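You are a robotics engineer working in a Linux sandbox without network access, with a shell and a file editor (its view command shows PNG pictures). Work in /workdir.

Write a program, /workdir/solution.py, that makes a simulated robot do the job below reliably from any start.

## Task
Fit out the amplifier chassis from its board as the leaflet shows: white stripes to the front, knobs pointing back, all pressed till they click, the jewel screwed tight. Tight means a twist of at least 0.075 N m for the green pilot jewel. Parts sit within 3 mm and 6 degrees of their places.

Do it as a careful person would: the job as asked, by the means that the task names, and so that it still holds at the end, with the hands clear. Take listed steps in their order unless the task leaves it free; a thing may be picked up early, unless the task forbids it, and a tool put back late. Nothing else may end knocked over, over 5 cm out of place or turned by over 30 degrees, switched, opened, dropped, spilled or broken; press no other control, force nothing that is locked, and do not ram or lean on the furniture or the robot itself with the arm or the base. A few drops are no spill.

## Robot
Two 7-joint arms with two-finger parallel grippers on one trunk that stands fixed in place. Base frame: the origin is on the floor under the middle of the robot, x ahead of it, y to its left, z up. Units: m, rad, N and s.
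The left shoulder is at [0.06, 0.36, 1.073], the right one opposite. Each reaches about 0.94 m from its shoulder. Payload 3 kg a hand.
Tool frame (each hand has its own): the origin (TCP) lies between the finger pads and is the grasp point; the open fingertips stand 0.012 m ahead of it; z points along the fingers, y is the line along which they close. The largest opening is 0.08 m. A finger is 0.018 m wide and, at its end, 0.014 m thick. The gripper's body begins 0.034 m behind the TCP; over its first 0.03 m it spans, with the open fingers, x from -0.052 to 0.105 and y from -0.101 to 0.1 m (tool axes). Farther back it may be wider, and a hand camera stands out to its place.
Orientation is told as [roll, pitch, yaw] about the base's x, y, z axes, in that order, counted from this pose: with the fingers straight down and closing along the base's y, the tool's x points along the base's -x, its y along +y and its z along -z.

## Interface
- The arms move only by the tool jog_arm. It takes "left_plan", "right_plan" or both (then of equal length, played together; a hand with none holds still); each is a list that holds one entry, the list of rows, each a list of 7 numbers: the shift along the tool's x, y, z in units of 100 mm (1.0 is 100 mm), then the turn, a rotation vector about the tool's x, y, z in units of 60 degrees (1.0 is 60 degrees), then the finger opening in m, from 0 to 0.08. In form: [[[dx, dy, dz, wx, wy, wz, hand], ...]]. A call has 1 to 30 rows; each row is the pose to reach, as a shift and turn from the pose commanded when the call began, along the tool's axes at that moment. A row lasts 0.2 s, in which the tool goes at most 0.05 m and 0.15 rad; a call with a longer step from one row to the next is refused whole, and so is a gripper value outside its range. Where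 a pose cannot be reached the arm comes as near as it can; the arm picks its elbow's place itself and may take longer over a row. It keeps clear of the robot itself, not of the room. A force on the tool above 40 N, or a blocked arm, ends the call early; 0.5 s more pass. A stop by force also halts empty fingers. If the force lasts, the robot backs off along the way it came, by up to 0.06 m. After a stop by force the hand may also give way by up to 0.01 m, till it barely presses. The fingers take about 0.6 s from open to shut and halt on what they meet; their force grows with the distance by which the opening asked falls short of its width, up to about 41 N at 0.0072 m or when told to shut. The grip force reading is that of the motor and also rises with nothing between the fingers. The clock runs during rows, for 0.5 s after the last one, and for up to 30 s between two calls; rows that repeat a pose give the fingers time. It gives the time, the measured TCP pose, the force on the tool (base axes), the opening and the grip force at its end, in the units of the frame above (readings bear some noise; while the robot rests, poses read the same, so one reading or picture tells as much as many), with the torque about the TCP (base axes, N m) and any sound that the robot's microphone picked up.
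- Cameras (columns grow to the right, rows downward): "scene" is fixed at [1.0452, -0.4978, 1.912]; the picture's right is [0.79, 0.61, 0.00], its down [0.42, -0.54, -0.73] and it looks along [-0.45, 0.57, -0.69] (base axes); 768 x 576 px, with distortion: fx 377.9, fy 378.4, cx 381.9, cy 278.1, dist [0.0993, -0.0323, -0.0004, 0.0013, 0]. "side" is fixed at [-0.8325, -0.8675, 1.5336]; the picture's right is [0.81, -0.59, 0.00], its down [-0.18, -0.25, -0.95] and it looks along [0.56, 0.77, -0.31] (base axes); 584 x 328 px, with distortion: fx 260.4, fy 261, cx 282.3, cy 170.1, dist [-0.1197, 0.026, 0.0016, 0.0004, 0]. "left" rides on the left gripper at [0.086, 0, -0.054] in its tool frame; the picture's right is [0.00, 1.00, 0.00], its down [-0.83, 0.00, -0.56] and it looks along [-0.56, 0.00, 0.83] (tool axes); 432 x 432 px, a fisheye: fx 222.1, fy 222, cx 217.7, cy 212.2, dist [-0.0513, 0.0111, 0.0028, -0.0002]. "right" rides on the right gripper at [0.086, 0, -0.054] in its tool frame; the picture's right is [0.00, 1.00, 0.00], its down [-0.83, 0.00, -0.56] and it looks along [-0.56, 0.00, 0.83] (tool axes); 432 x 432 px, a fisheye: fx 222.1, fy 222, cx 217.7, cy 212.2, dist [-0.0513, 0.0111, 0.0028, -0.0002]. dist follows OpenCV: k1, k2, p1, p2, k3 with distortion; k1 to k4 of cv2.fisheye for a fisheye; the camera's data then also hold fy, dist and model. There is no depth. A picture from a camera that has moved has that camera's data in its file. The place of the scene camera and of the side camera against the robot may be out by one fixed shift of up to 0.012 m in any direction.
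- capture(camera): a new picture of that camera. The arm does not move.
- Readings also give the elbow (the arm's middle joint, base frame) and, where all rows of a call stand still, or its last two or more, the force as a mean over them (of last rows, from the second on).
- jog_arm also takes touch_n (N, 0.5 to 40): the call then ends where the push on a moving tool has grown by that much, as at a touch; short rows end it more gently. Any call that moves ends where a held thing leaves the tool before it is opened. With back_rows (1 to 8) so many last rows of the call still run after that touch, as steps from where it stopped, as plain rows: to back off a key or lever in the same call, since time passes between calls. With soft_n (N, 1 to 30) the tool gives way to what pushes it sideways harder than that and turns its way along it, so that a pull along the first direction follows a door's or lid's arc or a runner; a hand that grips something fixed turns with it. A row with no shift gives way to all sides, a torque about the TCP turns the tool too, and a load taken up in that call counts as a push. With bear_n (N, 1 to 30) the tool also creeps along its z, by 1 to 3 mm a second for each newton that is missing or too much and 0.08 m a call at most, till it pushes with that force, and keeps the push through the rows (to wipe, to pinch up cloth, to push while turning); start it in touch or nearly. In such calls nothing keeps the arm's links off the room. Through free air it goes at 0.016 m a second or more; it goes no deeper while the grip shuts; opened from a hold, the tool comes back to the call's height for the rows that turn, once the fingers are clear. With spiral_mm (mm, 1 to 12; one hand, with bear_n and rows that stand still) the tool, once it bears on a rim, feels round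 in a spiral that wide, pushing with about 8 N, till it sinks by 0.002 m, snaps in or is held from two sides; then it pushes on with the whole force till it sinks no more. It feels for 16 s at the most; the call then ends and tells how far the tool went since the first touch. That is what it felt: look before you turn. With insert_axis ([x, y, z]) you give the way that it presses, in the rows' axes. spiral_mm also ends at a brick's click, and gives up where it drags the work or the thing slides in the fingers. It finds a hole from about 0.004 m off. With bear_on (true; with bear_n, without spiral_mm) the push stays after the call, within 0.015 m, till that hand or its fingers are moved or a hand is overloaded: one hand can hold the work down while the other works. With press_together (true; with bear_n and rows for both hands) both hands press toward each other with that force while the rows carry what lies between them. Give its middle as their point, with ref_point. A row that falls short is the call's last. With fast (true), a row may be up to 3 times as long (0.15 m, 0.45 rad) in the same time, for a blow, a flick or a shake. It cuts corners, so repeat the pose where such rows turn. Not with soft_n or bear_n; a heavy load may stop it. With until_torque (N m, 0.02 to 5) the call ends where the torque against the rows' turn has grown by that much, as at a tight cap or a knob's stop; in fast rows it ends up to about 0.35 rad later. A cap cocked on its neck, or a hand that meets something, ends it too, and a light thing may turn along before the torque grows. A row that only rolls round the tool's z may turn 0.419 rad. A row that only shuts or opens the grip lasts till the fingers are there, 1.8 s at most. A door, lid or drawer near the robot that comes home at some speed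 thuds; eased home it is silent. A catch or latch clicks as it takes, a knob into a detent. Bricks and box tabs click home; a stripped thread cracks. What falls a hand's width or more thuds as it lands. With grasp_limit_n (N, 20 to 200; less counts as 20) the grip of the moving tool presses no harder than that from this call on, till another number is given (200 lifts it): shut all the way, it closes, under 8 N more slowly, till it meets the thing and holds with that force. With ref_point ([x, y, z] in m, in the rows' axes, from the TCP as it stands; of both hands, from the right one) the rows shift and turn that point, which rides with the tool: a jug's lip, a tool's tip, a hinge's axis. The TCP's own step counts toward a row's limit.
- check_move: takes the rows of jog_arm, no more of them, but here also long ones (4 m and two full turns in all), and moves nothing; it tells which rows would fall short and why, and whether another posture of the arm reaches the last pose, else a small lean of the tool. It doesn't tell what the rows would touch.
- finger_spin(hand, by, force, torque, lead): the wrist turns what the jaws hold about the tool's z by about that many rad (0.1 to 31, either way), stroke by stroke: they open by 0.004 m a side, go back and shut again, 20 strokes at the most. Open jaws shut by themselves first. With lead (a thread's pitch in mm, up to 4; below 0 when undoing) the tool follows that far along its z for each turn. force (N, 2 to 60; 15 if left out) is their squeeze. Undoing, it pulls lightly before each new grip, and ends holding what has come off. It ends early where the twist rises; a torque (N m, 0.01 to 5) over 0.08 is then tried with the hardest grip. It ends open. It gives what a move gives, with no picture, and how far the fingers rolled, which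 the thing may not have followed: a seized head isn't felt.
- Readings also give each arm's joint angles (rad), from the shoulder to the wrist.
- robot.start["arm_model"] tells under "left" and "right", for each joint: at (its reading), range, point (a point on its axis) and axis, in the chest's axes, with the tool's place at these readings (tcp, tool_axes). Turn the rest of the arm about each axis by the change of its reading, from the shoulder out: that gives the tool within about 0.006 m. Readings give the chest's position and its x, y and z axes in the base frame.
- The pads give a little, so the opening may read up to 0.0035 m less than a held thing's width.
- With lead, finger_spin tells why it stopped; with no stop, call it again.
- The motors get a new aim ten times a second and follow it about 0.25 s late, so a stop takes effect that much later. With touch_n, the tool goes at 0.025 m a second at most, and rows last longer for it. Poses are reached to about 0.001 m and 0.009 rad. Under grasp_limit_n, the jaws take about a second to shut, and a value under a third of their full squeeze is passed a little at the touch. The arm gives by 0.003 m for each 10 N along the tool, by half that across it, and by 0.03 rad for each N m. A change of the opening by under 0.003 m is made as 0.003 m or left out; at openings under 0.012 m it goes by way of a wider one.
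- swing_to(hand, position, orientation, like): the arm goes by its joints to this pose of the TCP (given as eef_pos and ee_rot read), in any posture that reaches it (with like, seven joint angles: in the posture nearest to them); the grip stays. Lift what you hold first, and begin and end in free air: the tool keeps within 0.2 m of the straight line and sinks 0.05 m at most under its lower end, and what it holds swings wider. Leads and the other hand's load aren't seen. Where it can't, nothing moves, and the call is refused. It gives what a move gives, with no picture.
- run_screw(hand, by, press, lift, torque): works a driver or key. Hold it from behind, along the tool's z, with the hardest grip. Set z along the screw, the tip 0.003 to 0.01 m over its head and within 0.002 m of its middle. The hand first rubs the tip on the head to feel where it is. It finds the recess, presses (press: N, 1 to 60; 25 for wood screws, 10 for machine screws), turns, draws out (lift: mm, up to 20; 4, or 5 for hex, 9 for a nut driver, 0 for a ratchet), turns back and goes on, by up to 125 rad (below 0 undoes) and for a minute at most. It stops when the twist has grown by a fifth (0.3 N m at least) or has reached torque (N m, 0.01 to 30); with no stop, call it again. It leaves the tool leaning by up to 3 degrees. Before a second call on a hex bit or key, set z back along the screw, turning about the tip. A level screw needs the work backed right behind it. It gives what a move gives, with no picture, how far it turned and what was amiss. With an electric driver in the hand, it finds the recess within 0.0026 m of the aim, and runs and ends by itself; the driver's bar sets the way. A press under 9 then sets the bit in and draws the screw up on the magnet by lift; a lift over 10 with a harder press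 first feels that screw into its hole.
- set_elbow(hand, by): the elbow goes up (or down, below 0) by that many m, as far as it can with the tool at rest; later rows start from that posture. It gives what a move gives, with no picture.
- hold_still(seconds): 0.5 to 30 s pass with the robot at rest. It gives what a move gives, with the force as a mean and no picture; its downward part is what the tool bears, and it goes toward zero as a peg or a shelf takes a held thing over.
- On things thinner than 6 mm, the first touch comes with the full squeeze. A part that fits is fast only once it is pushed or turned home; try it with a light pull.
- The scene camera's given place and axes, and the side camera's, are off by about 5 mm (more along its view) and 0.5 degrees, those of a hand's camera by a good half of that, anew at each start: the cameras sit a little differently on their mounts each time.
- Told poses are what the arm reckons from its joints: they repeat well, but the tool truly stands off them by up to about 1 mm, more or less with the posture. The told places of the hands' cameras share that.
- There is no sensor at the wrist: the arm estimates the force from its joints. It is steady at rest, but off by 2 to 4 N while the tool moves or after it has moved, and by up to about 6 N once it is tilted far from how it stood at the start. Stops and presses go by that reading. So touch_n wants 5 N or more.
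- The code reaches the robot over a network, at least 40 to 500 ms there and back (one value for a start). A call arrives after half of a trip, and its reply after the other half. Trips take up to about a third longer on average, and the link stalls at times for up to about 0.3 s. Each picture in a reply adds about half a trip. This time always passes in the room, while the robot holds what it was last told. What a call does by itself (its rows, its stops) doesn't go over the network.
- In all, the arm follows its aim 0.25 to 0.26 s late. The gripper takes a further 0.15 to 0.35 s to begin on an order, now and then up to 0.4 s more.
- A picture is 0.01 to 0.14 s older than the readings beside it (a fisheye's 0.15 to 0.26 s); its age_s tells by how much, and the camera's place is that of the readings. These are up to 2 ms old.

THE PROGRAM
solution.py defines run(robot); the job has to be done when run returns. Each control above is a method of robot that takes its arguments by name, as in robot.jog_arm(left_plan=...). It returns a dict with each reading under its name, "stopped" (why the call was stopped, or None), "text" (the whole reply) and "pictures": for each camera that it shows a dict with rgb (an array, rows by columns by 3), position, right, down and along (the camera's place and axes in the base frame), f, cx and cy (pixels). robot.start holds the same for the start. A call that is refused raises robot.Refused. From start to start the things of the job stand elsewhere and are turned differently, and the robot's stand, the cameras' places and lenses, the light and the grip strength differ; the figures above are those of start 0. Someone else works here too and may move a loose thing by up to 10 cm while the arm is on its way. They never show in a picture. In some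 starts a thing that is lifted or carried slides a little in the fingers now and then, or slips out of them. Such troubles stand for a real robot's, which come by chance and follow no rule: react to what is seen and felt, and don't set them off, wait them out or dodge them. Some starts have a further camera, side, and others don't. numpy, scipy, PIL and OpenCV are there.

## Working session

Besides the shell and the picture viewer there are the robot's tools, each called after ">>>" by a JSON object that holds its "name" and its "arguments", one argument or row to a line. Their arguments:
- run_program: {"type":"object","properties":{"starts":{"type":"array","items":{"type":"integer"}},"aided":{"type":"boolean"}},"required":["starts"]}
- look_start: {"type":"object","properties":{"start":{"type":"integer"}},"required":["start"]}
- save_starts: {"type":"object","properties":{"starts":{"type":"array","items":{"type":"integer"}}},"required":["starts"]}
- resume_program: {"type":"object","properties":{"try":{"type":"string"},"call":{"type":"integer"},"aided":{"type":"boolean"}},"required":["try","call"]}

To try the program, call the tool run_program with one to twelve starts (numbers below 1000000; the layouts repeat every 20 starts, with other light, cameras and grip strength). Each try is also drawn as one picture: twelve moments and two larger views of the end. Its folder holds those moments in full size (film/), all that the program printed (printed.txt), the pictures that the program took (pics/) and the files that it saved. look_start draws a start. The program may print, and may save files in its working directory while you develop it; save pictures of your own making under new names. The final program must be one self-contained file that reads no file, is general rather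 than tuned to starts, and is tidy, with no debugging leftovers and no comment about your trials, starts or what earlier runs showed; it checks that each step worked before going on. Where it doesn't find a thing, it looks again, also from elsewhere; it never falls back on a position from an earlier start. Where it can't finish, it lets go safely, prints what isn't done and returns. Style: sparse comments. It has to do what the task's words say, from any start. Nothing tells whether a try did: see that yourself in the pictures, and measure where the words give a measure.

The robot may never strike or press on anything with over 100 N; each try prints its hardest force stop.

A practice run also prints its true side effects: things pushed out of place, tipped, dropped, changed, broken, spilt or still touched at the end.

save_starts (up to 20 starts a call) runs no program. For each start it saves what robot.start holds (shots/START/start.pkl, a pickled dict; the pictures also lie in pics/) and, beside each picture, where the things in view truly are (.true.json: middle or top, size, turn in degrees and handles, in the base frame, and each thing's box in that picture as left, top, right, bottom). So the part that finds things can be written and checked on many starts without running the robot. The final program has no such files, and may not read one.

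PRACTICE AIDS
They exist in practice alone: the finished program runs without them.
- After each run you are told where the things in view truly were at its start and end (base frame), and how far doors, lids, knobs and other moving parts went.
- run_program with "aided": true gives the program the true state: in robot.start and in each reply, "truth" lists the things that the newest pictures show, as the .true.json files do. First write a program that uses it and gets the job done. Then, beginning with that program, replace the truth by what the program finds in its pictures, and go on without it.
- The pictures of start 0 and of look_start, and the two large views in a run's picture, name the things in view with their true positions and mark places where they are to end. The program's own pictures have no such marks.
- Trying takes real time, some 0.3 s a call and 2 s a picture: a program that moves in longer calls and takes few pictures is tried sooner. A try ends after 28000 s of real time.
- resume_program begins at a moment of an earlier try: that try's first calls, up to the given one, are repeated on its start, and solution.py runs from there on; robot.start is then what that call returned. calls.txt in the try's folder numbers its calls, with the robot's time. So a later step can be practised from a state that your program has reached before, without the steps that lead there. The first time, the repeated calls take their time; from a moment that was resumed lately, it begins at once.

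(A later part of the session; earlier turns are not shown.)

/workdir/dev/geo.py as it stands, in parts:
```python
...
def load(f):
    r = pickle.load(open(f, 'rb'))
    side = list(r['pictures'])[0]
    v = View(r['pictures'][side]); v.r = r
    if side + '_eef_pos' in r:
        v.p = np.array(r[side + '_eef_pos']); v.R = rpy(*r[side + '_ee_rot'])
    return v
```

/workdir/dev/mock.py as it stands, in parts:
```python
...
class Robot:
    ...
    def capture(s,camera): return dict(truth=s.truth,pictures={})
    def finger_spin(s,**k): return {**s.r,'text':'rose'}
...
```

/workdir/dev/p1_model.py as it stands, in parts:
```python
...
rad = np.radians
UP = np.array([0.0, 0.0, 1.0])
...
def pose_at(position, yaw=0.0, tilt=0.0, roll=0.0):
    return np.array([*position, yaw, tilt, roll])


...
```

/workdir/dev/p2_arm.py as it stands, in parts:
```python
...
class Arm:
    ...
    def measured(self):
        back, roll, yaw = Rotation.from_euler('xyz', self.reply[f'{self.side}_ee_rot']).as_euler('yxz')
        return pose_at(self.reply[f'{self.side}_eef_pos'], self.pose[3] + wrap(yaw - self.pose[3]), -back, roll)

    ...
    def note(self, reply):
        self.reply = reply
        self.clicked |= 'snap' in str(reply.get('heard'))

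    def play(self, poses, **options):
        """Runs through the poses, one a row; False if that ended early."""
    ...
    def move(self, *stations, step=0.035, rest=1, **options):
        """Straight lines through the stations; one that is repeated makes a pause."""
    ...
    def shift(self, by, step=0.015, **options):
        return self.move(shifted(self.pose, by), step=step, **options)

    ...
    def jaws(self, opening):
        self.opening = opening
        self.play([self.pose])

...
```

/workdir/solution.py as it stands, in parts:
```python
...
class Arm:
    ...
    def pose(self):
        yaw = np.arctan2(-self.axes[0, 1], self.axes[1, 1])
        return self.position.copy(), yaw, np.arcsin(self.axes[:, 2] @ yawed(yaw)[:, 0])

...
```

View /workdir/runs/013_start11/film.png

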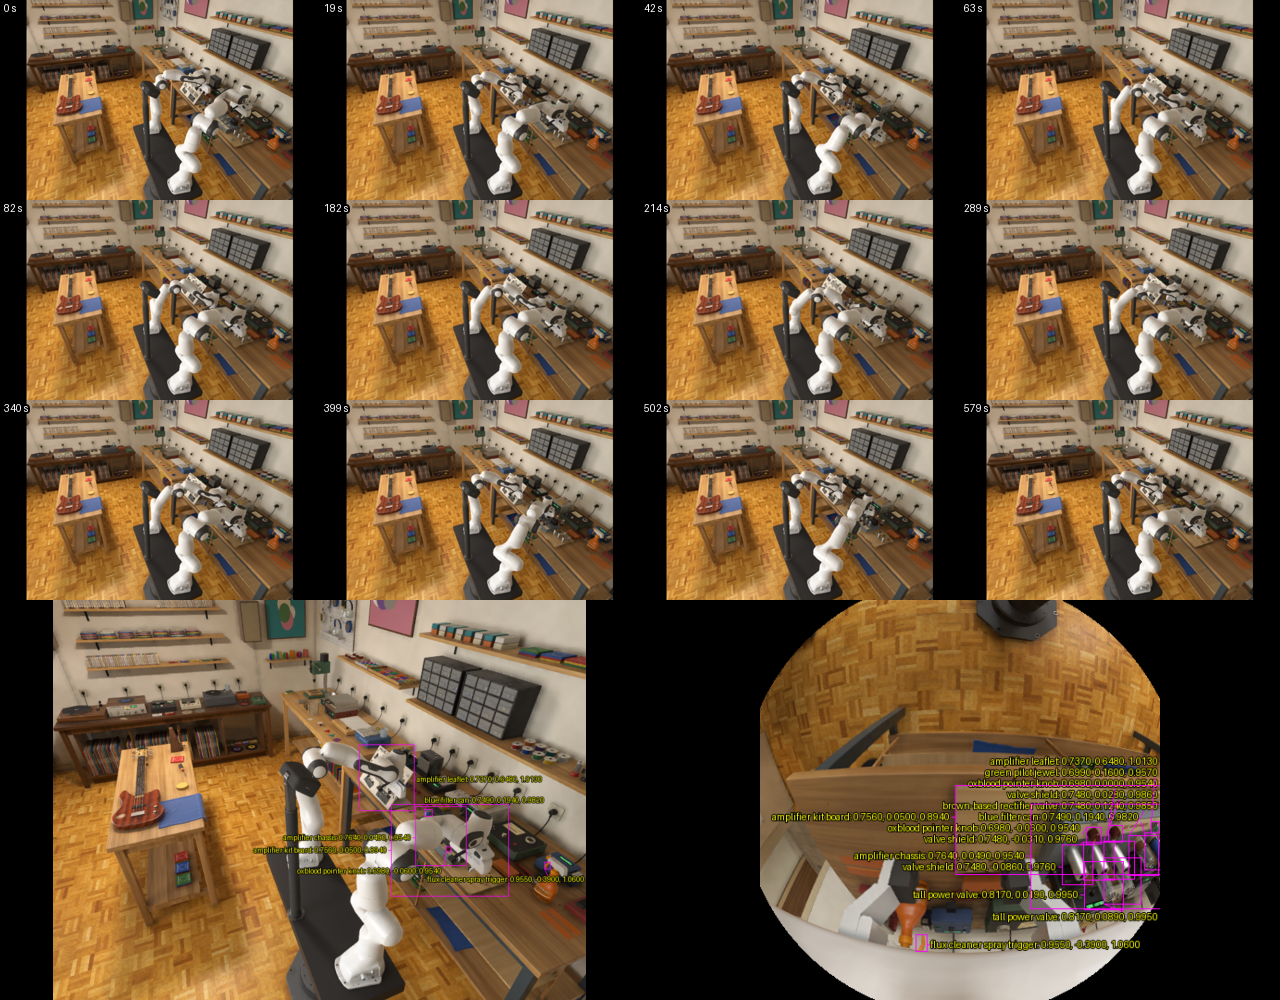

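```bash
cd /workdir; grep -h "spin:" runs/01[23]_start*/log.txt | cut -c1-260; grep -n -i "spin" runs/013_start11/calls.txt | cut -c1-400; python3 -c "
import pickle
r=pickle.load(open('runs/013_start11/v008.pkl','rb')); print(r.keys()); print(r['text']); print(r['truth'][:3])"
```

```text
  spin: t=101.7 p=[0.6969, 0.1603, 0.9676] F=[-1.9, 1.3, 3.4] w=0.0198 stopped: the force on the tool passed its limit at 40 N (the readings are from after the stop); the commanded  fingers rolled: 1.693 strokes: 3
  spin: t=113.1 p=[0.6969, 0.1603, 0.9677] F=[0.6, -0.8, -1.8] w=0.0318 fingers rolled: 0.035 strokes: 2 stopped: the twist at the wrist rose to the torque asked for
  spin: t=153.0 p=[0.6988, 0.1602, 0.9707] F=[-0.5, 1.3, 2.5] w=0.08 stopped: the force on the tool changed by as much as was asked; the commanded pose is now the measured one fingers rolled: 3.735 strokes: 5
  spin: t=158.5 p=[0.6985, 0.1596, 0.9778] F=[-1.6, 1.5, 4.1] w=0.0 fingers rolled: 0.0 strokes: 0 stopped: the grip shut on nothing
  spin: t=160.6 p=[0.6984, 0.1596, 0.9778] F=[0.6, 0.7, 0.1] w=0.0 fingers rolled: 0.0 strokes: 0 stopped: the jaws are shut, and hold nothing
  spin: t=162.7 p=[0.6985, 0.1596, 0.9778] F=[0.7, 0.7, 0.0] w=0.0 fingers rolled: 0.0 strokes: 0 stopped: the jaws are shut, and hold nothing
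  spin: t=164.9 p=[0.6985, 0.1596, 0.9778] F=[0.7, 0.7, 0.0] w=0.0 fingers rolled: 0.0 strokes: 0 stopped: the jaws are shut, and hold nothing
  spin: t=149.5 p=[0.6982, 0.1595, 0.9604] F=[0.5, 0.8, 1.3] w=0.032 fingers rolled: 7.941 strokes: 9
  spin: t=162.1 p=[0.6981, 0.1596, 0.96] F=[-0.1, 1.0, 0.8] w=0.032 fingers rolled: 0.017 strokes: 2 stopped: the twist at the wrist rose to the torque asked for
  spin: t=96.6 p=[0.697, 0.1602, 0.9653] F=[0.2, -1.8, -0.1] w=0.0201 stopped: the force on the tool passed its limit at 40 N (the readings are from after the stop); the commanded  fingers rolled: 1.763 strokes: 3
  spin: t=107.8 p=[0.697, 0.1601, 0.9658] F=[-0.5, -2.7, 0.8] w=0.0319 fingers rolled: 0.017 strokes: 2 stopped: the twist at the wrist rose to the torque asked for
  spin: t=147.2 p=[0.6934, 0.1549, 0.9647] F=[-15.3, -7.0, 3.4] w=0.0747 fingers rolled: 5.847 strokes: 7
  spin: t=152.7 p=[0.6968, 0.1618, 0.9656] F=[0.1, 1.2, 0.9] w=0.02 stopped: the force on the tool passed its limit at 40 N (the readings are from after the stop); the commanded  fingers rolled: 0.035 strokes: 1
  spin: t=163.8 p=[0.6971, 0.1616, 0.9657] F=[-0.9, 0.8, 0.9] w=0.0318 fingers rolled: 0.035 strokes: 2 stopped: the twist at the wrist rose to the torque asked for
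  spin: t=175.7 p=[0.6981, 0.1599, 0.9781] F=[0.6, 0.7, -1.8] w=0.0 fingers rolled: 3.752 strokes: 5 stopped: the grip shut on nothing
  spin: t=178.2 p=[0.6981, 0.1599, 0.9781] F=[0.6, 0.9, -1.9] w=0.0 fingers rolled: 0.0 strokes: 0 stopped: the jaws are shut, and hold nothing
  spin: t=180.6 p=[0.6981, 0.1599, 0.9781] F=[0.6, 0.8, -1.9] w=0.0 fingers rolled: 0.0 strokes: 0 stopped: the jaws are shut, and hold nothing
  spin: t=183.1 p=[0.6981, 0.1599, 0.9781] F=[0.5, 0.7, -1.8] w=0.0 fingers rolled: 0.0 strokes: 0 stopped: the jaws are shut, and hold nothing
  spin: t=185.6 p=[0.6981, 0.1599, 0.9781] F=[0.5, 0.7, -1.8] w=0.0 fingers rolled: 0.0 strokes: 0 stopped: the jaws are shut, and hold nothing
  spin: t=84.5 p=[0.6966, 0.1604, 0.9629] F=[-20.6, -1.7, 13.7] w=0.02 stopped: the force on the tool passed its limit at 40 N (the readings are from after the stop); the commanded  fingers rolled: 1.693 strokes: 3
  spin: t=95.9 p=[0.6971, 0.1607, 0.9628] F=[1.3, 0.8, -1.0] w=0.0319 fingers rolled: 0.035 strokes: 2 stopped: the twist at the wrist rose to the torque asked for
  spin: t=165.6 p=[0.6916, 0.1548, 0.9644] F=[-16.2, -8.7, 2.8] w=0.0771 fingers rolled: 5.847 strokes: 7
  spin: t=180.1 p=[0.6966, 0.1625, 0.9666] F=[-0.3, 0.6, -0.9] w=0.0318 fingers rolled: 0.035 strokes: 2 stopped: the twist at the wrist rose to the torque asked for
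  spin: t=155.4 p=[0.6979, 0.1598, 0.9648] F=[1.3, 0.2, 0.0] w=0.0318 fingers rolled: 7.941 strokes: 9
  spin: t=167.8 p=[0.6974, 0.1595, 0.9659] F=[2.0, -0.2, -0.9] w=0.0318 fingers rolled: 0.035 strokes: 2 stopped: the twist at the wrist rose to the torque asked for
  spin: t=135.7 p=[0.6979, 0.1606, 0.9645] F=[-0.3, -1.6, -0.7] w=0.0322 fingers rolled: 8.988 strokes: 8
  spin: t=147.6 p=[0.6975, 0.1602, 0.965] F=[-0.3, -1.7, -1.4] w=0.0319 fingers rolled: 0.035 strokes: 2 stopped: the twist at the wrist rose to the torque asked for
  spin: t=158.8 p=[0.6979, 0.1596, 0.965] F=[-0.3, 0.2, 0.8] w=0.0317 fingers rolled: 6.894 strokes: 8
  spin: t=162.8 p=[0.6979, 0.1595, 0.9651] F=[-0.6, 0.2, 0.2] w=0.0198 stopped: the force on the tool passed its limit at 40 N (the readings are from after the stop); the commanded  fingers rolled: 0.017 strokes: 1
  spin: t=174.6 p=[0.6979, 0.1587, 0.9655] F=[0.3, 0.7, 0.2] w=0.0318 fingers rolled: 0.0 strokes: 2 stopped: the twist at the wrist rose to the torque asked for
56:56 153.0 s finger_spin
57:57 158.5 s finger_spin
58:58 160.6 s finger_spin
59:59 162.7 s finger_spin
60:60 164.9 s finger_spin
dict_keys(['stopped', 'text', 'time', 'left_eef_pos', 'left_ee_rot', 'left_wrist_force', 'left_torque', 'left_width', 'left_grip_force', 'left_joint angles', 'left_elbow', 'right_eef_pos', 'right_ee_rot', 'right_wrist_force', 'right_torque', 'right_width', 'right_grip_force', 'right_joint angles', 'right_elbow', "left joints allow a turn about the tool's z of", 'chest position', 'chest axes', 'truth', 'pictures', 'taken', 'tag', 'kind'])
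taken
[{'name': 'blue filter can', 'centre': [0.752, 0.365, 0.934], 'size': [0.034, 0.033, 0.076], 'yaw': -65.0, 'tilt': 0, 'foot_top_z': [0.896, 0.972]}, {'name': 'brown-based rectifier valve', 'centre': [0.751, 0.29, 0.937], 'size': [0.033, 0.031, 0.08], 'yaw': -120.0, 'tilt': 0, 'foot_top_z': [0.896, 0.977]}, {'name': 'tall power valve', 'centre': [0.826, 0.289, 0.947], 'size': [0.033, 0.032, 0.1], 'yaw': -75.0, 'tilt': 0, 'foot_top_z': [0.896, 0.997]}]
```

```bash
cd /workdir; for d in runs/01[23]_start*; do echo "== $d"; sed -n '/^jewel left/,/true done jewel/p' $d/log.txt | grep -E "OFFSET|over|touch|bear|spin|done" | cut -c1-150; done 2>/dev/null | grep -v "jaws are shut" | head -130
```

```text
== runs/012_start1
== runs/012_start2
== runs/012_start3
== runs/012_start4
== runs/013_start10
    true hover jewel #5: off [0. 0. 0.] yaw -110.0 tilt 0 
  OFFSET [-0.4  2.1  0. ] 2.1
    true over jewel #7: off [-1.3  0.4  0.1] yaw -110.0 tilt 0 
  touch 5.3: t=77.2 p=[0.696, 0.1625, 0.9683] F=[0.7, -0.7, 0.4] w=0.0195 stopped in row 4 (left hand): the force on the tool changed by as much as wa
  bear [-0.0013 -0.0023  0.0031]: t=87.1 p=[0.6953, 0.1598, 0.9661] F=[-2.4, 1.1, -0.1] w=0.0195 the left tool went since the first touch: [-0.0008, -
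  spin: t=101.7 p=[0.6969, 0.1603, 0.9676] F=[-1.9, 1.3, 3.4] w=0.0198 stopped: the force on the tool passed its limit at 40 N (the readings are from 
  spin: t=113.1 p=[0.6969, 0.1603, 0.9677] F=[0.6, -0.8, -1.8] w=0.0318 fingers rolled: 0.035 strokes: 2 stopped: the twist at the wrist rose to the t
    true done jewel #8: off [-0.  0.  1.] yaw 144.0 tilt 0 
== runs/013_start11
    true hover jewel #5: off [0. 0. 0.] yaw -110.0 tilt 0 
  OFFSET [-0.4  2.1  0. ] 2.1
    true over jewel #7: off [0.1 0.1 1.2] yaw -110.0 tilt 1 
  touch 4.2: t=74.5 p=[0.6969, 0.1622, 0.9672] F=[-0.3, 0.4, 1.6] w=0.0194 stopped in row 4 (left hand): the force on the tool changed by as much as w
  bear [ 0.0002 -0.0021  0.    ]: t=81.8 p=[0.6968, 0.16, 0.963] F=[2.4, -1.0, 0.0] w=0.0194 the left tool went since the first touch: [0.0001, -0.002
  spin: t=153.0 p=[0.6988, 0.1602, 0.9707] F=[-0.5, 1.3, 2.5] w=0.08 stopped: the force on the tool changed by as much as was asked; the commanded pos
  spin: t=158.5 p=[0.6985, 0.1596, 0.9778] F=[-1.6, 1.5, 4.1] w=0.0 fingers rolled: 0.0 strokes: 0 stopped: the grip shut on nothing
    true done jewel #8: off [ 1. -1.  1.] yaw 41.0 tilt 0 
== runs/013_start12
    true hover jewel #5: off [0. 0. 0.] yaw -110.0 tilt 0 
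  OFFSET [-0.4  2.1  0. ] 2.1
    true over jewel #7: off [ 0.4  0.  -0.2] yaw -110.0 tilt 0 
  touch 4.9: t=76.6 p=[0.6968, 0.1619, 0.9679] F=[0.5, 1.1, 0.5] w=0.0191 stopped in row 4 (left hand): the force on the tool changed by as much as wa
  bear [-0.0005 -0.0025  0.0005]: t=83.7 p=[0.6961, 0.1596, 0.9635] F=[-0.1, 1.8, 1.7] w=0.0195 the left tool went since the first touch: [-0.0008, -0
  spin: t=149.5 p=[0.6982, 0.1595, 0.9604] F=[0.5, 0.8, 1.3] w=0.032 fingers rolled: 7.941 strokes: 9
  spin: t=162.1 p=[0.6981, 0.1596, 0.96] F=[-0.1, 1.0, 0.8] w=0.032 fingers rolled: 0.017 strokes: 2 stopped: the twist at the wrist rose to the torqu
    true done jewel #8: off [1. 0. 0.] yaw 151.0 tilt 0 
== runs/013_start13
    true hover jewel #5: off [0. 0. 0.] yaw -110.0 tilt 0 
  OFFSET [-0.4  2.1  0. ] 2.1
    true over jewel #7: off [-0.4 -0.1 -0.2] yaw -110.0 tilt 0 
  touch 5.6: t=75.4 p=[0.6964, 0.162, 0.9686] F=[-0.1, -1.7, 2.1] w=0.0198 stopped in row 4 (left hand): the force on the tool changed by as much as w
  bear [-0.0005 -0.0026  0.0017]: t=82.4 p=[0.6961, 0.1595, 0.9647] F=[0.7, -1.3, 0.4] w=0.0198 the left tool went since the first touch: [-0.0005, -0
  spin: t=96.6 p=[0.697, 0.1602, 0.9653] F=[0.2, -1.8, -0.1] w=0.0201 stopped: the force on the tool passed its limit at 40 N (the readings are from a
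  spin: t=107.8 p=[0.697, 0.1601, 0.9658] F=[-0.5, -2.7, 0.8] w=0.0319 fingers rolled: 0.017 strokes: 2 stopped: the twist at the wrist rose to the to
    true done jewel #8: off [1. 0. 1.] yaw 139.0 tilt 0 
== runs/013_start14
== runs/013_start15
    true hover jewel #5: off [0. 0. 0.] yaw -112.0 tilt 0 
  OFFSET [-0.4  2.1  0. ] 2.1
    true over jewel #7: off [0.7 0.  0.2] yaw -112.0 tilt 0 
  touch 4.8: t=70.4 p=[0.6965, 0.1618, 0.9678] F=[-0.2, 0.2, 0.4] w=0.0196 stopped in row 4 (left hand): the force on the tool changed by as much as w
  bear [-0.0001 -0.0026  0.0004]: t=78.2 p=[0.6965, 0.1595, 0.9634] F=[-0.9, 1.2, 2.2] w=0.0192 the left tool went since the first touch: [0.0001, -0.
  spin: t=147.2 p=[0.6934, 0.1549, 0.9647] F=[-15.3, -7.0, 3.4] w=0.0747 fingers rolled: 5.847 strokes: 7
  spin: t=152.7 p=[0.6968, 0.1618, 0.9656] F=[0.1, 1.2, 0.9] w=0.02 stopped: the force on the tool passed its limit at 40 N (the readings are from aft
  spin: t=163.8 p=[0.6971, 0.1616, 0.9657] F=[-0.9, 0.8, 0.9] w=0.0318 fingers rolled: 0.035 strokes: 2 stopped: the twist at the wrist rose to the to
    true done jewel #8: off [2. 0. 0.] yaw -110.0 tilt 0 
== runs/013_start16
    true hover jewel #5: off [0. 0. 0.] yaw -111.0 tilt 0 
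  OFFSET [-0.4  2.1  0. ] 2.1
    true over jewel #7: off [ 0.5 -0.2  0.4] yaw -110.0 tilt 0 
  touch 4.7: t=89.0 p=[0.6967, 0.1619, 0.9677] F=[-1.5, 2.0, 3.3] w=0.0193 stopped in row 4 (left hand): the force on the tool changed by as much as w
  bear [-0.0008 -0.0024  0.0007]: t=96.5 p=[0.6958, 0.1597, 0.9637] F=[2.7, 0.7, 4.0] w=0.0193 the left tool went since the first touch: [-0.0011, -0.
  spin: t=175.7 p=[0.6981, 0.1599, 0.9781] F=[0.6, 0.7, -1.8] w=0.0 fingers rolled: 3.752 strokes: 5 stopped: the grip shut on nothing
    true done jewel #8: off [3. 0. 1.] yaw 41.0 tilt 0 !!!!
== runs/013_start5
    true hover jewel #5: off [0. 0. 0.] yaw -108.0 tilt 0 
  OFFSET [-0.4  2.1  0. ] 2.1
    true over jewel #7: off [ 0.2 -0.2  0.5] yaw -108.0 tilt 0 
  touch 4.3: t=64.0 p=[0.697, 0.1623, 0.9673] F=[2.7, 0.4, 0.2] w=0.0194 stopped in row 4 (left hand): the force on the tool changed by as much as was
  bear [-0.0005 -0.0019  0.0004]: t=69.8 p=[0.6961, 0.1602, 0.9634] F=[2.5, 0.5, -0.3] w=0.0194 the left tool went since the first touch: [-0.0009, -0
  spin: t=84.5 p=[0.6966, 0.1604, 0.9629] F=[-20.6, -1.7, 13.7] w=0.02 stopped: the force on the tool passed its limit at 40 N (the readings are from 
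  spin: t=95.9 p=[0.6971, 0.1607, 0.9628] F=[1.3, 0.8, -1.0] w=0.0319 fingers rolled: 0.035 strokes: 2 stopped: the twist at the wrist rose to the tor
    true done jewel #8: off [-0.  0.  1.] yaw 147.0 tilt 0 
== runs/013_start6
    true hover jewel #5: off [0. 0. 0.] yaw -110.0 tilt 0 
  OFFSET [-0.4  2.1  0. ] 2.1
    true over jewel #7: off [-0.2  0.1  0.2] yaw -110.0 tilt 0 
  touch 4.9: t=83.9 p=[0.6964, 0.1619, 0.9679] F=[1.3, -0.2, 1.1] w=0.0194 stopped in row 4 (left hand): the force on the tool changed by as much as w
  bear [-0.0001 -0.0024  0.0008]: t=91.1 p=[0.6965, 0.1597, 0.9638] F=[2.9, -0.8, 0.2] w=0.0195 the left tool went since the first touch: [0.0, -0.002
  spin: t=165.6 p=[0.6916, 0.1548, 0.9644] F=[-16.2, -8.7, 2.8] w=0.0771 fingers rolled: 5.847 strokes: 7
  spin: t=180.1 p=[0.6966, 0.1625, 0.9666] F=[-0.3, 0.6, -0.9] w=0.0318 fingers rolled: 0.035 strokes: 2 stopped: the twist at the wrist rose to the t
    true done jewel #8: off [1. 0. 0.] yaw -88.0 tilt 0 
== runs/013_start7
    true hover jewel #5: off [0. 0. 0.] yaw -110.0 tilt 0 
  OFFSET [-0.4  2.1  0. ] 2.1
    true over jewel #7: off [-0.1  0.8 -0.1] yaw -110.0 tilt 0 
  touch 5.1: t=81.8 p=[0.6971, 0.1625, 0.9681] F=[0.1, -0.8, 0.8] w=0.0195 stopped in row 4 (left hand): the force on the tool changed by as much as w
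  bear [ 0.0008 -0.003   0.0013]: t=89.5 p=[0.6974, 0.1591, 0.9643] F=[2.6, 0.0, 1.5] w=0.0195 the left tool went since the first touch: [0.0001, -0.0
  spin: t=155.4 p=[0.6979, 0.1598, 0.9648] F=[1.3, 0.2, 0.0] w=0.0318 fingers rolled: 7.941 strokes: 9
  spin: t=167.8 p=[0.6974, 0.1595, 0.9659] F=[2.0, -0.2, -0.9] w=0.0318 fingers rolled: 0.035 strokes: 2 stopped: the twist at the wrist rose to the t
    true done jewel #8: off [1. 0. 0.] yaw 142.0 tilt 0 
== runs/013_start8
    true hover jewel #5: off [0. 0. 0.] yaw -110.0 tilt 0 
  OFFSET [-0.4  2.1  0. ] 2.1
    true over jewel #7: off [-0.3 -0.3 -0.2] yaw -110.0 tilt 0 
  touch 4.8: t=66.7 p=[0.6963, 0.1624, 0.9678] F=[0.7, -1.8, 0.5] w=0.0195 stopped in row 4 (left hand): the force on the tool changed by as much as w
  bear [-0.     -0.0021  0.0011]: t=74.4 p=[0.6966, 0.16, 0.9641] F=[2.2, -1.1, -0.4] w=0.0195 the left tool went since the first touch: [0.0001, -0.0
  spin: t=135.7 p=[0.6979, 0.1606, 0.9645] F=[-0.3, -1.6, -0.7] w=0.0322 fingers rolled: 8.988 strokes: 8
  spin: t=147.6 p=[0.6975, 0.1602, 0.965] F=[-0.3, -1.7, -1.4] w=0.0319 fingers rolled: 0.035 strokes: 2 stopped: the twist at the wrist rose to the t
    true done jewel #8: off [1. 0. 0.] yaw 90.0 tilt 0 
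== runs/013_start9
    true hover jewel #5: off [0. 0. 0.] yaw -110.0 tilt 0 
  OFFSET [-0.4  2.1  0. ] 2.1
    true over jewel #7: off [0.2 0.1 0.4] yaw -110.0 tilt 0 
  touch 5.2: t=91.1 p=[0.6971, 0.1622, 0.9682] F=[0.2, 0.7, 1.6] w=0.0197 stopped in row 4 (left hand): the force on the tool changed by as much as wa
  bear [ 0.0002 -0.0025  0.0011]: t=98.6 p=[0.6968, 0.1596, 0.9641] F=[1.8, 0.1, 2.8] w=0.0197 the left tool went since the first touch: [-0.0004, -0.
  spin: t=158.8 p=[0.6979, 0.1596, 0.965] F=[-0.3, 0.2, 0.8] w=0.0317 fingers rolled: 6.894 strokes: 8
  spin: t=162.8 p=[0.6979, 0.1595, 0.9651] F=[-0.6, 0.2, 0.2] w=0.0198 stopped: the force on the tool passed its limit at 40 N (the readings are from 
  spin: t=174.6 p=[0.6979, 0.1587, 0.9655] F=[0.3, 0.7, 0.2] w=0.0318 fingers rolled: 0.0 strokes: 2 stopped: the twist at the wrist rose to the torqu
    true done jewel #8: off [1. 0. 0.] yaw -159.0 tilt 0 
```

```bash
cd /workdir; ls runs/013_start11/film runs/013_start11/pics | head -30; cat runs/013_start11/printed.txt | tail -20; sed -n 50,62p runs/013_start11/calls.txt; ls runs/011_start0 runs/010_start0; grep -h -i "spin" runs/00*/printed.txt runs/01[01]*/printed.txt runs/00*/log.txt runs/01[01]*/log.txt 2>/dev/null| cut -c1-250 | head -30
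```

```text
runs/013_start11/film:
00_0s.png
01_19s.png
02_42s.png
03_63s.png
04_82s.png
05_182s.png
06_214s.png
07_289s.png
08_340s.png
09_399s.png
10_502s.png
11_579s.png

runs/013_start11/pics:
000_left.json
000_left.png
000_right.json
000_right.png
000_scene.json
000_scene.png
000_side.json
000_side.png
003_left.json
003_left.png
006_left.json
006_left.png
008_left.json
008_left.png
010_left.json
    true over knob #11: off [ 0.9 -2.3 -0.2] yaw -90.0 tilt 5 !!!!
    true hover knob #13: off [ 21. -50.   0.] yaw -116.0 tilt 0 !!!!
  NOSNAP !!!! shield
    true done shield #53: off [ 1.  3. 11.] yaw -113.0 tilt 2 !!!!
50 69.8 s capture
51 71.9 s jog_arm
52 72.9 s jog_arm
53 73.0 s capture
54 74.5 s jog_arm
55 81.8 s jog_arm
56 153.0 s finger_spin
57 158.5 s finger_spin
58 160.6 s finger_spin
59 162.7 s finger_spin
60 164.9 s finger_spin
61 166.1 s jog_arm
62 167.5 s jog_arm
runs/010_start0:
calls.txt
film
film.png
pics
printed.txt
solution.py
v001.pkl
v002.pkl
v003.pkl
v004.pkl
v005.pkl
v006.pkl
v007.pkl
v008.pkl
v009.pkl
v010.pkl
v011.pkl
v012.pkl
v013.pkl
v014.pkl
v015.pkl
v016.pkl
v017.pkl
v018.pkl
v019.pkl
v020.pkl
v021.pkl
v022.pkl
v023.pkl
v024.pkl
v025.pkl
v026.pkl
v027.pkl
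v028.pkl
v029.pkl
v030.pkl
v031.pkl
v032.pkl
v033.pkl
v034.pkl
v035.pkl
v036.pkl
v037.pkl
v038.pkl
v039.pkl
v040.pkl
v041.pkl
v042.pkl
v043.pkl
v044.pkl
v045.pkl
v046.pkl
v047.pkl
v048.pkl
v049.pkl
v050.pkl
v051.pkl
v052.pkl
v053.pkl
v054.pkl
v055.pkl
v056.pkl
v057.pkl
v058.pkl
v059.pkl
v060.pkl

runs/011_start0:
calls.txt
film
film.png
pics
printed.txt
solution.py
spin: t=114.4 p=[0.6967, 0.1612, 0.9662] r=[-0.009, -0.018, -0.878] F=[0.0, 0.8, -0.2] T=[0.04, 0.06, 0.15] w=0.0327 g=0.2 fingers rolled: 8.988 strokes: 8
spin: t=127.5 p=[0.6972, 0.1612, 0.9669] r=[-0.002, -0.022, -0.942] F=[0.0, 1.2, -0.5] T=[0.17, 0.04, 0.19] w=0.0317 g=0.0 fingers rolled: 0.035 strokes: 2 stopped: the twist at the wrist rose to the torque asked for
spin: t=140.5 p=[0.6973, 0.161, 0.9674] r=[0.016, -0.03, -0.987] F=[0.9, -0.9, -0.4] T=[0.11, 0.18, 0.3] w=0.0317 g=0.1 fingers rolled: 0.035 strokes: 2 stopped: the twist at the wrist rose to the torque asked for
spin 0.075: t=126.9 p=[0.6968, 0.1617, 0.9669] r=[0.0, -0.021, -0.963] F=[0.5, -0.5, -0.5] T=[0.12, 0.1, 0.18] w=0.0317 g=0.2 fingers rolled: 0.052 strokes: 2 stopped: the twist at the wrist rose to the torque asked for
spin 0.1: t=139.9 p=[0.6972, 0.1613, 0.9675] r=[0.003, -0.023, -0.974] F=[0.8, 0.5, 0.4] T=[-0.01, 0.05, 0.15] w=0.0317 g=0.1 fingers rolled: 0.017 strokes: 2 stopped: the twist at the wrist rose to the torque asked for
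spin 0.12: t=152.7 p=[0.6972, 0.1616, 0.9678] r=[0.017, -0.03, -1.023] F=[-0.2, 0.0, 0.4] T=[0.15, 0.08, 0.25] w=0.0315 g=0.1 fingers rolled: 0.017 strokes: 2 stopped: the twist at the wrist rose to the torque asked for
spin 0.15: t=165.4 p=[0.6968, 0.1612, 0.9686] r=[0.026, -0.037, -1.082] F=[0.6, 0.7, -0.5] T=[0.2, 0.05, 0.14] w=0.0317 g=0.2 fingers rolled: 0.017 strokes: 2 stopped: the twist at the wrist rose to the torque asked for
spin 0.2: t=175.0 p=[0.6996, 0.1613, 0.9704] r=[0.017, 0.044, -3.082] F=[0.4, 0.5, 0.2] T=[-0.04, 0.19, -0.05] w=0.0317 g=0.1 fingers rolled: 2.007 strokes: 2
spin 0.25: t=178.5 p=[0.7, 0.1612, 0.9767] r=[0.024, 0.045, -3.081] F=[0.1, 0.6, 2.2] T=[0.16, 0.21, 0.1] w=0.0 g=16.5 fingers rolled: 0.0 strokes: 0 stopped: the grip shut on nothing
spin 0.3: t=181.5 p=[0.6991, 0.1607, 0.9768] r=[0.024, 0.047, -3.082] F=[1.1, 0.1, 0.3] T=[0.21, 0.2, 0.14] w=0.0 g=16.5 fingers rolled: 0.0 strokes: 0 stopped: the jaws are shut, and hold nothing
spin 0.4: t=184.6 p=[0.6992, 0.1607, 0.9768] r=[0.024, 0.047, -3.082] F=[1.2, 0.1, 0.3] T=[0.21, 0.2, 0.15] w=0.0 g=16.9 fingers rolled: 0.0 strokes: 0 stopped: the jaws are shut, and hold nothing
spin 0.6: t=187.7 p=[0.6992, 0.1607, 0.9768] r=[0.024, 0.047, -3.082] F=[1.2, 0.1, 0.3] T=[0.2, 0.21, 0.13] w=0.0 g=16.8 fingers rolled: 0.0 strokes: 0 stopped: the jaws are shut, and hold nothing
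  spin: t=117.2 p=[0.698, 0.1601, 0.9639] F=[-0.3, -0.4, 0.2] w=0.0323 fingers rolled: 8.971 strokes: 8
  spin: t=129.3 p=[0.6976, 0.1604, 0.9644] F=[0.8, 0.6, 1.1] w=0.0321 fingers rolled: 0.035 strokes: 2 stopped: the twist at the wrist rose to the torque asked for
```

```bash
cd /workdir; grep -n -B3 -m1 finger_spin runs/013_start12/calls.txt; cp solution.py dev/old/solution_aided.py
cat > dev/exp.py <<'EOF'


def run(robot):
    arm = Arm(robot, 'left'); arm.opening = 0.0
    def state(tag):
        r = robot.capture(camera='left')
        t = [t for t in r['truth'] if 'jewel' in t['name']]
        m = arm.measured()
        print(f"{tag:6s} t={arm.reply['time']} p={(m[:3]*1000).round(1)} yaw={np.degrees(m[3]):.1f} T={arm.reply['left_torque']} F={arm.reply['left_wrist_force']} w={arm.width}",
              [(x['centre'], x['yaw'], x['tilt']) for x in t], arm.reply.get('heard') or '', (arm.reply['stopped'] or '')[:70])
    state('start')
    print(arm.reply['text'])
    home = arm.pose.copy(); home[4:] = 0
    for k in range(14):
        arm.jaws(0.03)
        arm.move(pose_at(home[:3], rad(30)), rest=2); state('back')
        arm.opening = 0.0
        arm.play([arm.pose], grasp_limit_n=20); arm.play([arm.pose] * 3); state('grip')
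        arm.move(pose_at(home[:3], rad(0)), rest=3); state('half')
        arm.move(pose_at(home[:3], rad(-30)), rest=3); state('turn')
EOF
cat dev/p1_model.py dev/p3_camera.py dev/p2_arm.py dev/exp.py > solution.py
```

```text
47-47 74.8 s capture
48-48 76.6 s jog_arm
49-49 83.7 s jog_arm
50:50 149.5 s finger_spin
```

>>> {"name": "resume_program", "arguments": {
  "try": "013_start12",
  "call": 49,
  "aided": true
}}

```text
start 12: the program ran to its end; ended at 277 s after 141 calls; force stops 0; side effects: va jewel is still touched; picture: runs/014_start12/film.png
truly, at the start (base frame, m): blue filter can middle [0.75, 0.365, 0.934], turned -65.0 degrees; brown-based rectifier valve middle [0.75, 0.29, 0.937], turned -120.0 degrees; tall power valve middle [0.825, 0.29, 0.947], turned -75.0 degrees; tall power valve middle [0.825, 0.365, 0.947], turned -110.0 degrees; small preamp valve middle [0.825, -0.172, 0.924], turned -90.0 degrees; small preamp valve middle [0.825, -0.227, 0.924], turned -90.0 degrees; small preamp valve middle [0.825, -0.282, 0.924], turned -90.0 degrees; valve shield middle [0.75, -0.172, 0.926], turned -90.0 degrees; valve shield middle [0.75, -0.227, 0.926], turned -90.0 degrees; valve shield middle [0.75, -0.282, 0.926], turned -90.0 degrees; oxblood pointer knob middle [0.68, 0.29, 0.904], turned -50.0 degrees; oxblood pointer knob middle [0.68, 0.365, 0.904], turned -115.0 degrees; green pilot jewel middle [0.68, -0.225, 0.903], turned -90.0 degrees; amplifier chassis middle [0.763, 0.05, 0.954], turned -90.0 degrees; amplifier kit board middle [0.755, 0.05, 0.894], turned -90.0 degrees
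truly, at the end (base frame, m): blue filter can middle [0.75, 0.365, 0.934], turned -65.0 degrees; brown-based rectifier valve middle [0.75, 0.29, 0.937], turned -120.0 degrees; tall power valve middle [0.825, 0.29, 0.947], turned -75.0 degrees; tall power valve middle [0.825, 0.365, 0.947], turned -110.0 degrees; small preamp valve middle [0.825, -0.172, 0.924], turned -90.0 degrees; small preamp valve middle [0.825, -0.227, 0.924], turned -90.0 degrees; small preamp valve middle [0.825, -0.282, 0.924], turned -90.0 degrees; valve shield middle [0.75, -0.172, 0.926], turned -90.0 degrees; valve shield middle [0.75, -0.227, 0.926], turned -90.0 degrees; valve shield middle [0.75, -0.282, 0.926], turned -90.0 degrees; oxblood pointer knob middle [0.68, 0.29, 0.904], turned -50.0 degrees; oxblood pointer knob middle [0.68, 0.365, 0.904], turned -115.0 degrees; green pilot jewel middle [0.697, 0.16, 0.955], turned 130.0 degrees; amplifier chassis middle [0.763, 0.05, 0.954], turned -90.0 degrees; amplifier kit board middle [0.755, 0.05, 0.894], turned -90.0 degrees; rechargeable cell middle [0.935, 0.19, 0.887], turned -176.0 degrees
truly, parts that move: flux cleaner spray trigger turns from 0 (shut) to 20 (open) degrees: -0 at the start, -0 to -0 on the way, -0 at the end
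6 962.9] yaw=29.7 T=[-0.03, 0.08, 0.09] F=[-0.1, 1.7, 0.0] w=0.0203 [([0.697, 0.16, 0.956], 70.0, 0)]  
half   t=218.7 p=[696.9 159.6 962.8] yaw=-0.1 T=[-0.24, 0.15, -0.04] F=[0.0, 1.6, 0.4] w=0.0203 [([0.697, 0.16, 0.956], 40.0, 0)]  
turn   t=221.4 p=[696.9 159.5 962.7] yaw=-30.0 T=[-0.16, 0.18, -0.1] F=[0.4, 0.9, 1.0] w=0.0203 [([0.697, 0.16, 0.956], 10.0, 0)]  
back   t=226.3 p=[697.1 159.5 963.4] yaw=29.9 T=[-0.03, -0.01, -0.06] F=[0.4, 0.7, 1.9] w=0.0304 [([0.697, 0.16, 0.956], 10.0, 0)]  
grip   t=229.7 p=[697.  159.6 963.3] yaw=29.9 T=[-0.01, 0.01, -0.06] F=[0.2, 1.0, 1.8] w=0.0199 [([0.697, 0.16, 0.956], 10.0, 0)]  
half   t=232.4 p=[697.  159.5 963.2] yaw=-0.1 T=[-0.08, 0.05, -0.05] F=[0.1, 0.9, 0.5] w=0.0199 [([0.697, 0.16, 0.956], -20.0, 0)]  
turn   t=235.2 p=[697.  159.4 963.1] yaw=-29.9 T=[-0.04, 0.13, -0.07] F=[0.8, 0.8, 1.0] w=0.0199 [([0.697, 0.16, 0.956], -49.0, 0)]  
back   t=240.1 p=[696.4 159.1 962.9] yaw=29.7 T=[-0.1, 0.12, -0.02] F=[0.8, 1.5, 0.9] w=0.03 [([0.697, 0.16, 0.956], -50.0, 0)]  
grip   t=243.5 p=[696.4 159.2 962.8] yaw=30.1 T=[-0.15, 0.08, -0.03] F=[0.8, 1.6, 1.0] w=0.0203 [([0.697, 0.16, 0.956], -49.0, 0)]  
half   t=246.3 p=[696.4 159.4 962.7] yaw=0.1 T=[-0.06, 0.08, -0.11] F=[1.3, 1.4, 0.8] w=0.0203 [([0.697, 0.16, 0.956], -79.0, 0)]  
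turn   t=249.1 p=[696.5 159.7 962.8] yaw=-30.2 T=[0.03, 0.04, 0.04] F=[0.4, 0.3, 1.3] w=0.0203 [([0.697, 0.16, 0.956], -110.0, 0)]  
back   t=253.7 p=[696.5 159.2 963.2] yaw=29.9 T=[-0.1, -0.05, -0.01] F=[-0.1, 1.1, -0.2] w=0.03 [([0.697, 0.16, 0.956], -110.0, 0)]  
grip   t=257.2 p=[696.6 159.2 963.1] yaw=29.9 T=[-0.1, -0.03, 0.0] F=[0.1, 1.2, -0.1] w=0.0203 [([0.697, 0.16, 0.956], -110.0, 0)]  
half   t=260.0 p=[696.5 159.4 963. ] yaw=0.0 T=[-0.14, 0.09, -0.08] F=[0.4, 1.1, -0.4] w=0.0203 [([0.697, 0.16, 0.956], -140.0, 0)]  
turn   t=263.1 p=[696.6 159.6 962.9] yaw=-30.2 T=[-0.11, 0.06, 0.04] F=[-0.2, 0.8, 1.3] w=0.0203 [([0.697, 0.16, 0.956], -170.0, 0)]  
back   t=267.7 p=[696.8 159.6 962.9] yaw=29.9 T=[-0.17, 0.02, -0.07] F=[-0.5, 0.8, 1.0] w=0.0304 [([0.697, 0.16, 0.956], -170.0, 0)]  
grip   t=271.1 p=[696.9 159.4 963. ] yaw=29.9 T=[-0.14, 0.03, -0.08] F=[-0.2, 0.7, 1.1] w=0.0199 [([0.697, 0.16, 0.956], -170.0, 0)]  
half   t=273.8 p=[696.9 159.4 962.9] yaw=0.0 T=[0.13, 0.14, -0.05] F=[0.1, 0.1, 0.5] w=0.0199 [([0.697, 0.16, 0.955], 160.0, 0)]  
turn   t=276.6 p=[696.9 159.4 962.8] yaw=-30.1 T=[-0.12, 0.11, -0.12] F=[-0.7, 0.8, 1.2] w=0.0199 [([0.697, 0.16, 0.955], 130.0, 0)]
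```

```bash
cd /workdir; head -30 runs/014_start12/printed.txt | cut -c1-220; grep -E "^(turn|half)" runs/014_start12/printed.txt | cut -c1-150; tail -3 runs/014_start12/calls.txt
```

```text
start  t=83.7 p=[696.2 159.3 963.8] yaw=-0.1 T=[-0.13, 0.0, 0.08] F=[-0.1, 1.8, 1.7] w=0.0195 [([0.697, 0.16, 0.958], -110.0, 0)]  stopped in row 3 (left hand): it sank and bears again, or is held from
time: 83.7
left_eef_pos: [0.6962, 0.1593, 0.9638]
left_ee_rot: [0.002, -0.003, -0.002]
left_wrist_force: [-0.1, 1.8, 1.7]
left_mean force: [0.01, 1.41, 8.15]
left_torque: [-0.13, 0.0, 0.08]
left_width: 0.0195
left_grip_force: 36.7
left_joint angles: [0.108, 0.473, 0.229, 1.707, -0.127, 0.974, 0.38]
left_elbow: [0.2721, 0.3178, 1.318]
right_eef_pos: [0.5498, -0.3, 1.1201]
right_ee_rot: [0.0, 0.002, -0.002]
right_wrist_force: [-1.7, 0.8, -0.9]
right_mean force: [-1.63, 0.59, -1.37]
right_torque: [-0.16, -0.22, 0.01]
right_width: 0.0347
right_grip_force: 0.0
right_joint angles: [0.194, -0.195, -0.068, 2.161, -0.014, 1.176, 0.134]
right_elbow: [0.08, -0.3621, 1.399]
left joints allow a turn about the tool's z of: [4.363, -1.745]
the left tool went since the first touch: [-0.0008, -0.0024, -0.004]
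chest position: [0.0, 0.0, 1.073]
chest axes: [[1.0, 0.0, 0.0], [0.0, 1.0, 0.0], [0.0, 0.0, 1.0]]
stopped in row 3 (left hand): it sank and bears again, or is held from two sides; the commanded pose is now the measured one
back   t=87.6 p=[697.2 159.3 963.5] yaw=30.0 T=[-0.17, 0.22, 0.05] F=[0.5, 0.9, 1.5] w=0.0304 [([0.697, 0.16, 0.958], -110.0, 0)]  
grip   t=90.9 p=[697.1 159.4 963.4] yaw=30.0 T=[-0.15, 0.22, 0.06] F=[0.2, 1.0, 1.5] w=0.0203 [([0.697, 0.16, 0.958], -110.0, 0)]  
half   t=93.7 p=[697.1 159.3 963.3] yaw=0.0 T=[-0.05, 0.07, 0.02] F=[-0.3, 0.8, 0.2] w=0.0203 [([0.697, 0.16, 0.958], -140.0, 0)]  
turn   t=96.5 p=[697.1 159.3 963.3] yaw=-30.3 T=[-0.11, 0.19, 0.04] F=[1.4, 0.7, 1.5] w=0.0203 [([0.697, 0.16, 0.958], -170.0, 0)]  
back   t=101.2 p=[697.  159.5 962.9] yaw=30.0 T=[-0.09, 0.07, -0.09] F=[0.1, 1.2, 0.8] w=0.0304 [([0.697, 0.16, 0.958], -170.0, 0)]  
half   t=93.7 p=[697.1 159.3 963.3] yaw=0.0 T=[-0.05, 0.07, 0.02] F=[-0.3, 0.8, 0.2] w=0.0203 [([0.697, 0.16, 0.958], -140.0, 0)]  
turn   t=96.5 p=[697.1 159.3 963.3] yaw=-30.3 T=[-0.11, 0.19, 0.04] F=[1.4, 0.7, 1.5] w=0.0203 [([0.697, 0.16, 0.958], -170.0, 0)]  
half   t=107.3 p=[697.  159.5 962.8] yaw=0.1 T=[-0.1, 0.27, -0.02] F=[0.7, 0.9, 1.5] w=0.0199 [([0.697, 0.16, 0.957], 160.0, 0)]  
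turn   t=110.0 p=[697.  159.5 962.7] yaw=-30.0 T=[-0.16, 0.25, -0.04] F=[0.9, 1.0, 1.7] w=0.0199 [([0.697, 0.16, 0.957], 130.0, 0)]  
half   t=120.9 p=[697.1 159.5 962.6] yaw=0.0 T=[-0.15, 0.04, 0.02] F=[-0.2, 0.7, 1.3] w=0.0203 [([0.697, 0.16, 0.957], 100.0, 0)]  
turn   t=124.5 p=[697.1 159.4 962.6] yaw=-30.2 T=[0.01, 0.16, 0.13] F=[0.6, 0.3, 1.5] w=0.0203 [([0.697, 0.16, 0.957], 70.0, 0)]  
half   t=135.9 p=[697.  159.5 962.9] yaw=0.1 T=[-0.16, 0.05, 0.02] F=[-0.1, 0.9, 1.2] w=0.0203 [([0.697, 0.16, 0.957], 40.0, 0)]  
turn   t=138.6 p=[697.  159.5 962.9] yaw=-29.9 T=[-0.12, 0.22, 0.09] F=[1.0, 0.8, 0.7] w=0.0203 [([0.697, 0.16, 0.957], 9.0, 0)]  
half   t=149.4 p=[696.5 159.5 962.9] yaw=0.1 T=[-0.13, 0.13, 0.04] F=[0.6, 1.3, 0.4] w=0.0199 [([0.697, 0.16, 0.957], -21.0, 0)]  
turn   t=152.2 p=[696.6 159.7 962.8] yaw=-30.1 T=[-0.11, 0.19, 0.0] F=[0.2, 0.5, 0.4] w=0.0199 [([0.697, 0.16, 0.957], -51.0, 0)]  
half   t=163.4 p=[696.5 159.5 963. ] yaw=-0.0 T=[-0.05, 0.17, 0.0] F=[0.4, 1.3, 1.5] w=0.0203 [([0.697, 0.16, 0.957], -80.0, 0)]  
turn   t=166.4 p=[696.6 159.7 962.9] yaw=-30.3 T=[0.01, 0.21, 0.06] F=[1.0, 0.8, 1.1] w=0.0203 [([0.697, 0.16, 0.957], -110.0, 0)]  
half   t=177.6 p=[696.6 159.5 962.7] yaw=-0.1 T=[0.0, 0.18, 0.05] F=[0.8, 1.3, 1.7] w=0.0203 [([0.697, 0.16, 0.957], -141.0, 0)]  
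turn   t=180.3 p=[696.6 159.6 962.6] yaw=-30.0 T=[-0.15, 0.12, 0.01] F=[0.5, 1.0, 0.9] w=0.0203 [([0.697, 0.16, 0.957], -170.0, 0)]  
half   t=191.0 p=[696.6 159.5 962.8] yaw=-0.1 T=[-0.04, 0.09, 0.02] F=[-0.4, 1.1, 0.9] w=0.0199 [([0.697, 0.16, 0.956], 160.0, 0)]  
turn   t=193.7 p=[696.6 159.7 962.7] yaw=-30.1 T=[0.05, 0.03, 0.02] F=[-0.3, 0.4, 0.6] w=0.0199 [([0.697, 0.16, 0.956], 130.0, 0)]  
half   t=204.9 p=[696.9 159.5 962.6] yaw=-0.2 T=[-0.15, 0.06, 0.0] F=[-0.1, 1.2, 1.3] w=0.0203 [([0.697, 0.16, 0.956], 100.0, 0)]  
turn   t=207.7 p=[696.9 159.5 962.6] yaw=-30.0 T=[-0.05, 0.15, 0.05] F=[0.6, 0.4, 1.4] w=0.0203 [([0.697, 0.16, 0.956], 70.0, 0)]  
half   t=218.7 p=[696.9 159.6 962.8] yaw=-0.1 T=[-0.24, 0.15, -0.04] F=[0.0, 1.6, 0.4] w=0.0203 [([0.697, 0.16, 0.956], 40.0, 0)]  
turn   t=221.4 p=[696.9 159.5 962.7] yaw=-30.0 T=[-0.16, 0.18, -0.1] F=[0.4, 0.9, 1.0] w=0.0203 [([0.697, 0.16, 0.956], 10.0, 0)]  
half   t=232.4 p=[697.  159.5 963.2] yaw=-0.1 T=[-0.08, 0.05, -0.05] F=[0.1, 0.9, 0.5] w=0.0199 [([0.697, 0.16, 0.956], -20.0, 0)]  
turn   t=235.2 p=[697.  159.4 963.1] yaw=-29.9 T=[-0.04, 0.13, -0.07] F=[0.8, 0.8, 1.0] w=0.0199 [([0.697, 0.16, 0.956], -49.0, 0)]  
half   t=246.3 p=[696.4 159.4 962.7] yaw=0.1 T=[-0.06, 0.08, -0.11] F=[1.3, 1.4, 0.8] w=0.0203 [([0.697, 0.16, 0.956], -79.0, 0)]  
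turn   t=249.1 p=[696.5 159.7 962.8] yaw=-30.2 T=[0.03, 0.04, 0.04] F=[0.4, 0.3, 1.3] w=0.0203 [([0.697, 0.16, 0.956], -110.0, 0)]  
half   t=260.0 p=[696.5 159.4 963. ] yaw=0.0 T=[-0.14, 0.09, -0.08] F=[0.4, 1.1, -0.4] w=0.0203 [([0.697, 0.16, 0.956], -140.0, 0)]  
turn   t=263.1 p=[696.6 159.6 962.9] yaw=-30.2 T=[-0.11, 0.06, 0.04] F=[-0.2, 0.8, 1.3] w=0.0203 [([0.697, 0.16, 0.956], -170.0, 0)]  
half   t=273.8 p=[696.9 159.4 962.9] yaw=0.0 T=[0.13, 0.14, -0.05] F=[0.1, 0.1, 0.5] w=0.0199 [([0.697, 0.16, 0.955], 160.0, 0)]  
turn   t=276.6 p=[696.9 159.4 962.8] yaw=-30.1 T=[-0.12, 0.11, -0.12] F=[-0.7, 0.8, 1.2] w=0.0199 [([0.697, 0.16, 0.955], 130.0, 0)]  
188 274.1 s capture
189 276.6 s jog_arm
190 277.0 s capture
```

```bash
cd /workdir; cat > dev/exp.py <<'EOF'


def run(robot):
    arm = Arm(robot, 'left'); arm.opening = 0.0
    def state(tag):
        r = robot.capture(camera='left')
        t = [t for t in r['truth'] if 'jewel' in t['name']]
        m = arm.measured()
        extra = [l[:90] for l in arm.reply['text'].split('\n') if not l.startswith(('time', 'left', 'right', 'chest'))]
        print(f"{tag:6s} t={arm.reply['time']} p={(m[:3]*1000).round(1)} yaw={np.degrees(m[3:]).round(1)} Tz={arm.reply['left_torque'][2]} w={arm.width}",
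              [(x['centre'][2], x['yaw']) for x in t], *extra)
        import pickle; pickle.dump({**arm.reply, **r}, open(f'{tag}.pkl', 'wb'))
    state('start')
    home = arm.pose.copy(); home[:2] = 0.697, 0.16
    rose = 0
    for k in range(9):
        arm.jaws(0.032)
        arm.move(pose_at([*home[:2], arm.pose[2]], rad(30)), rest=2)
        arm.note(robot.finger_spin(hand='left', by=31, force=15, torque=0.1, lead=1.0))
        arm.pose = arm.measured(); state(f'spin{k}')
        rose += 'rose' in arm.reply['text']
        if rose == 3: break
    arm.opening = 0.032
    arm.shift(UP * 0.03); state('end')
EOF
cat dev/p1_model.py dev/p3_camera.py dev/p2_arm.py dev/exp.py > solution.py
```

```text
(no output)
```

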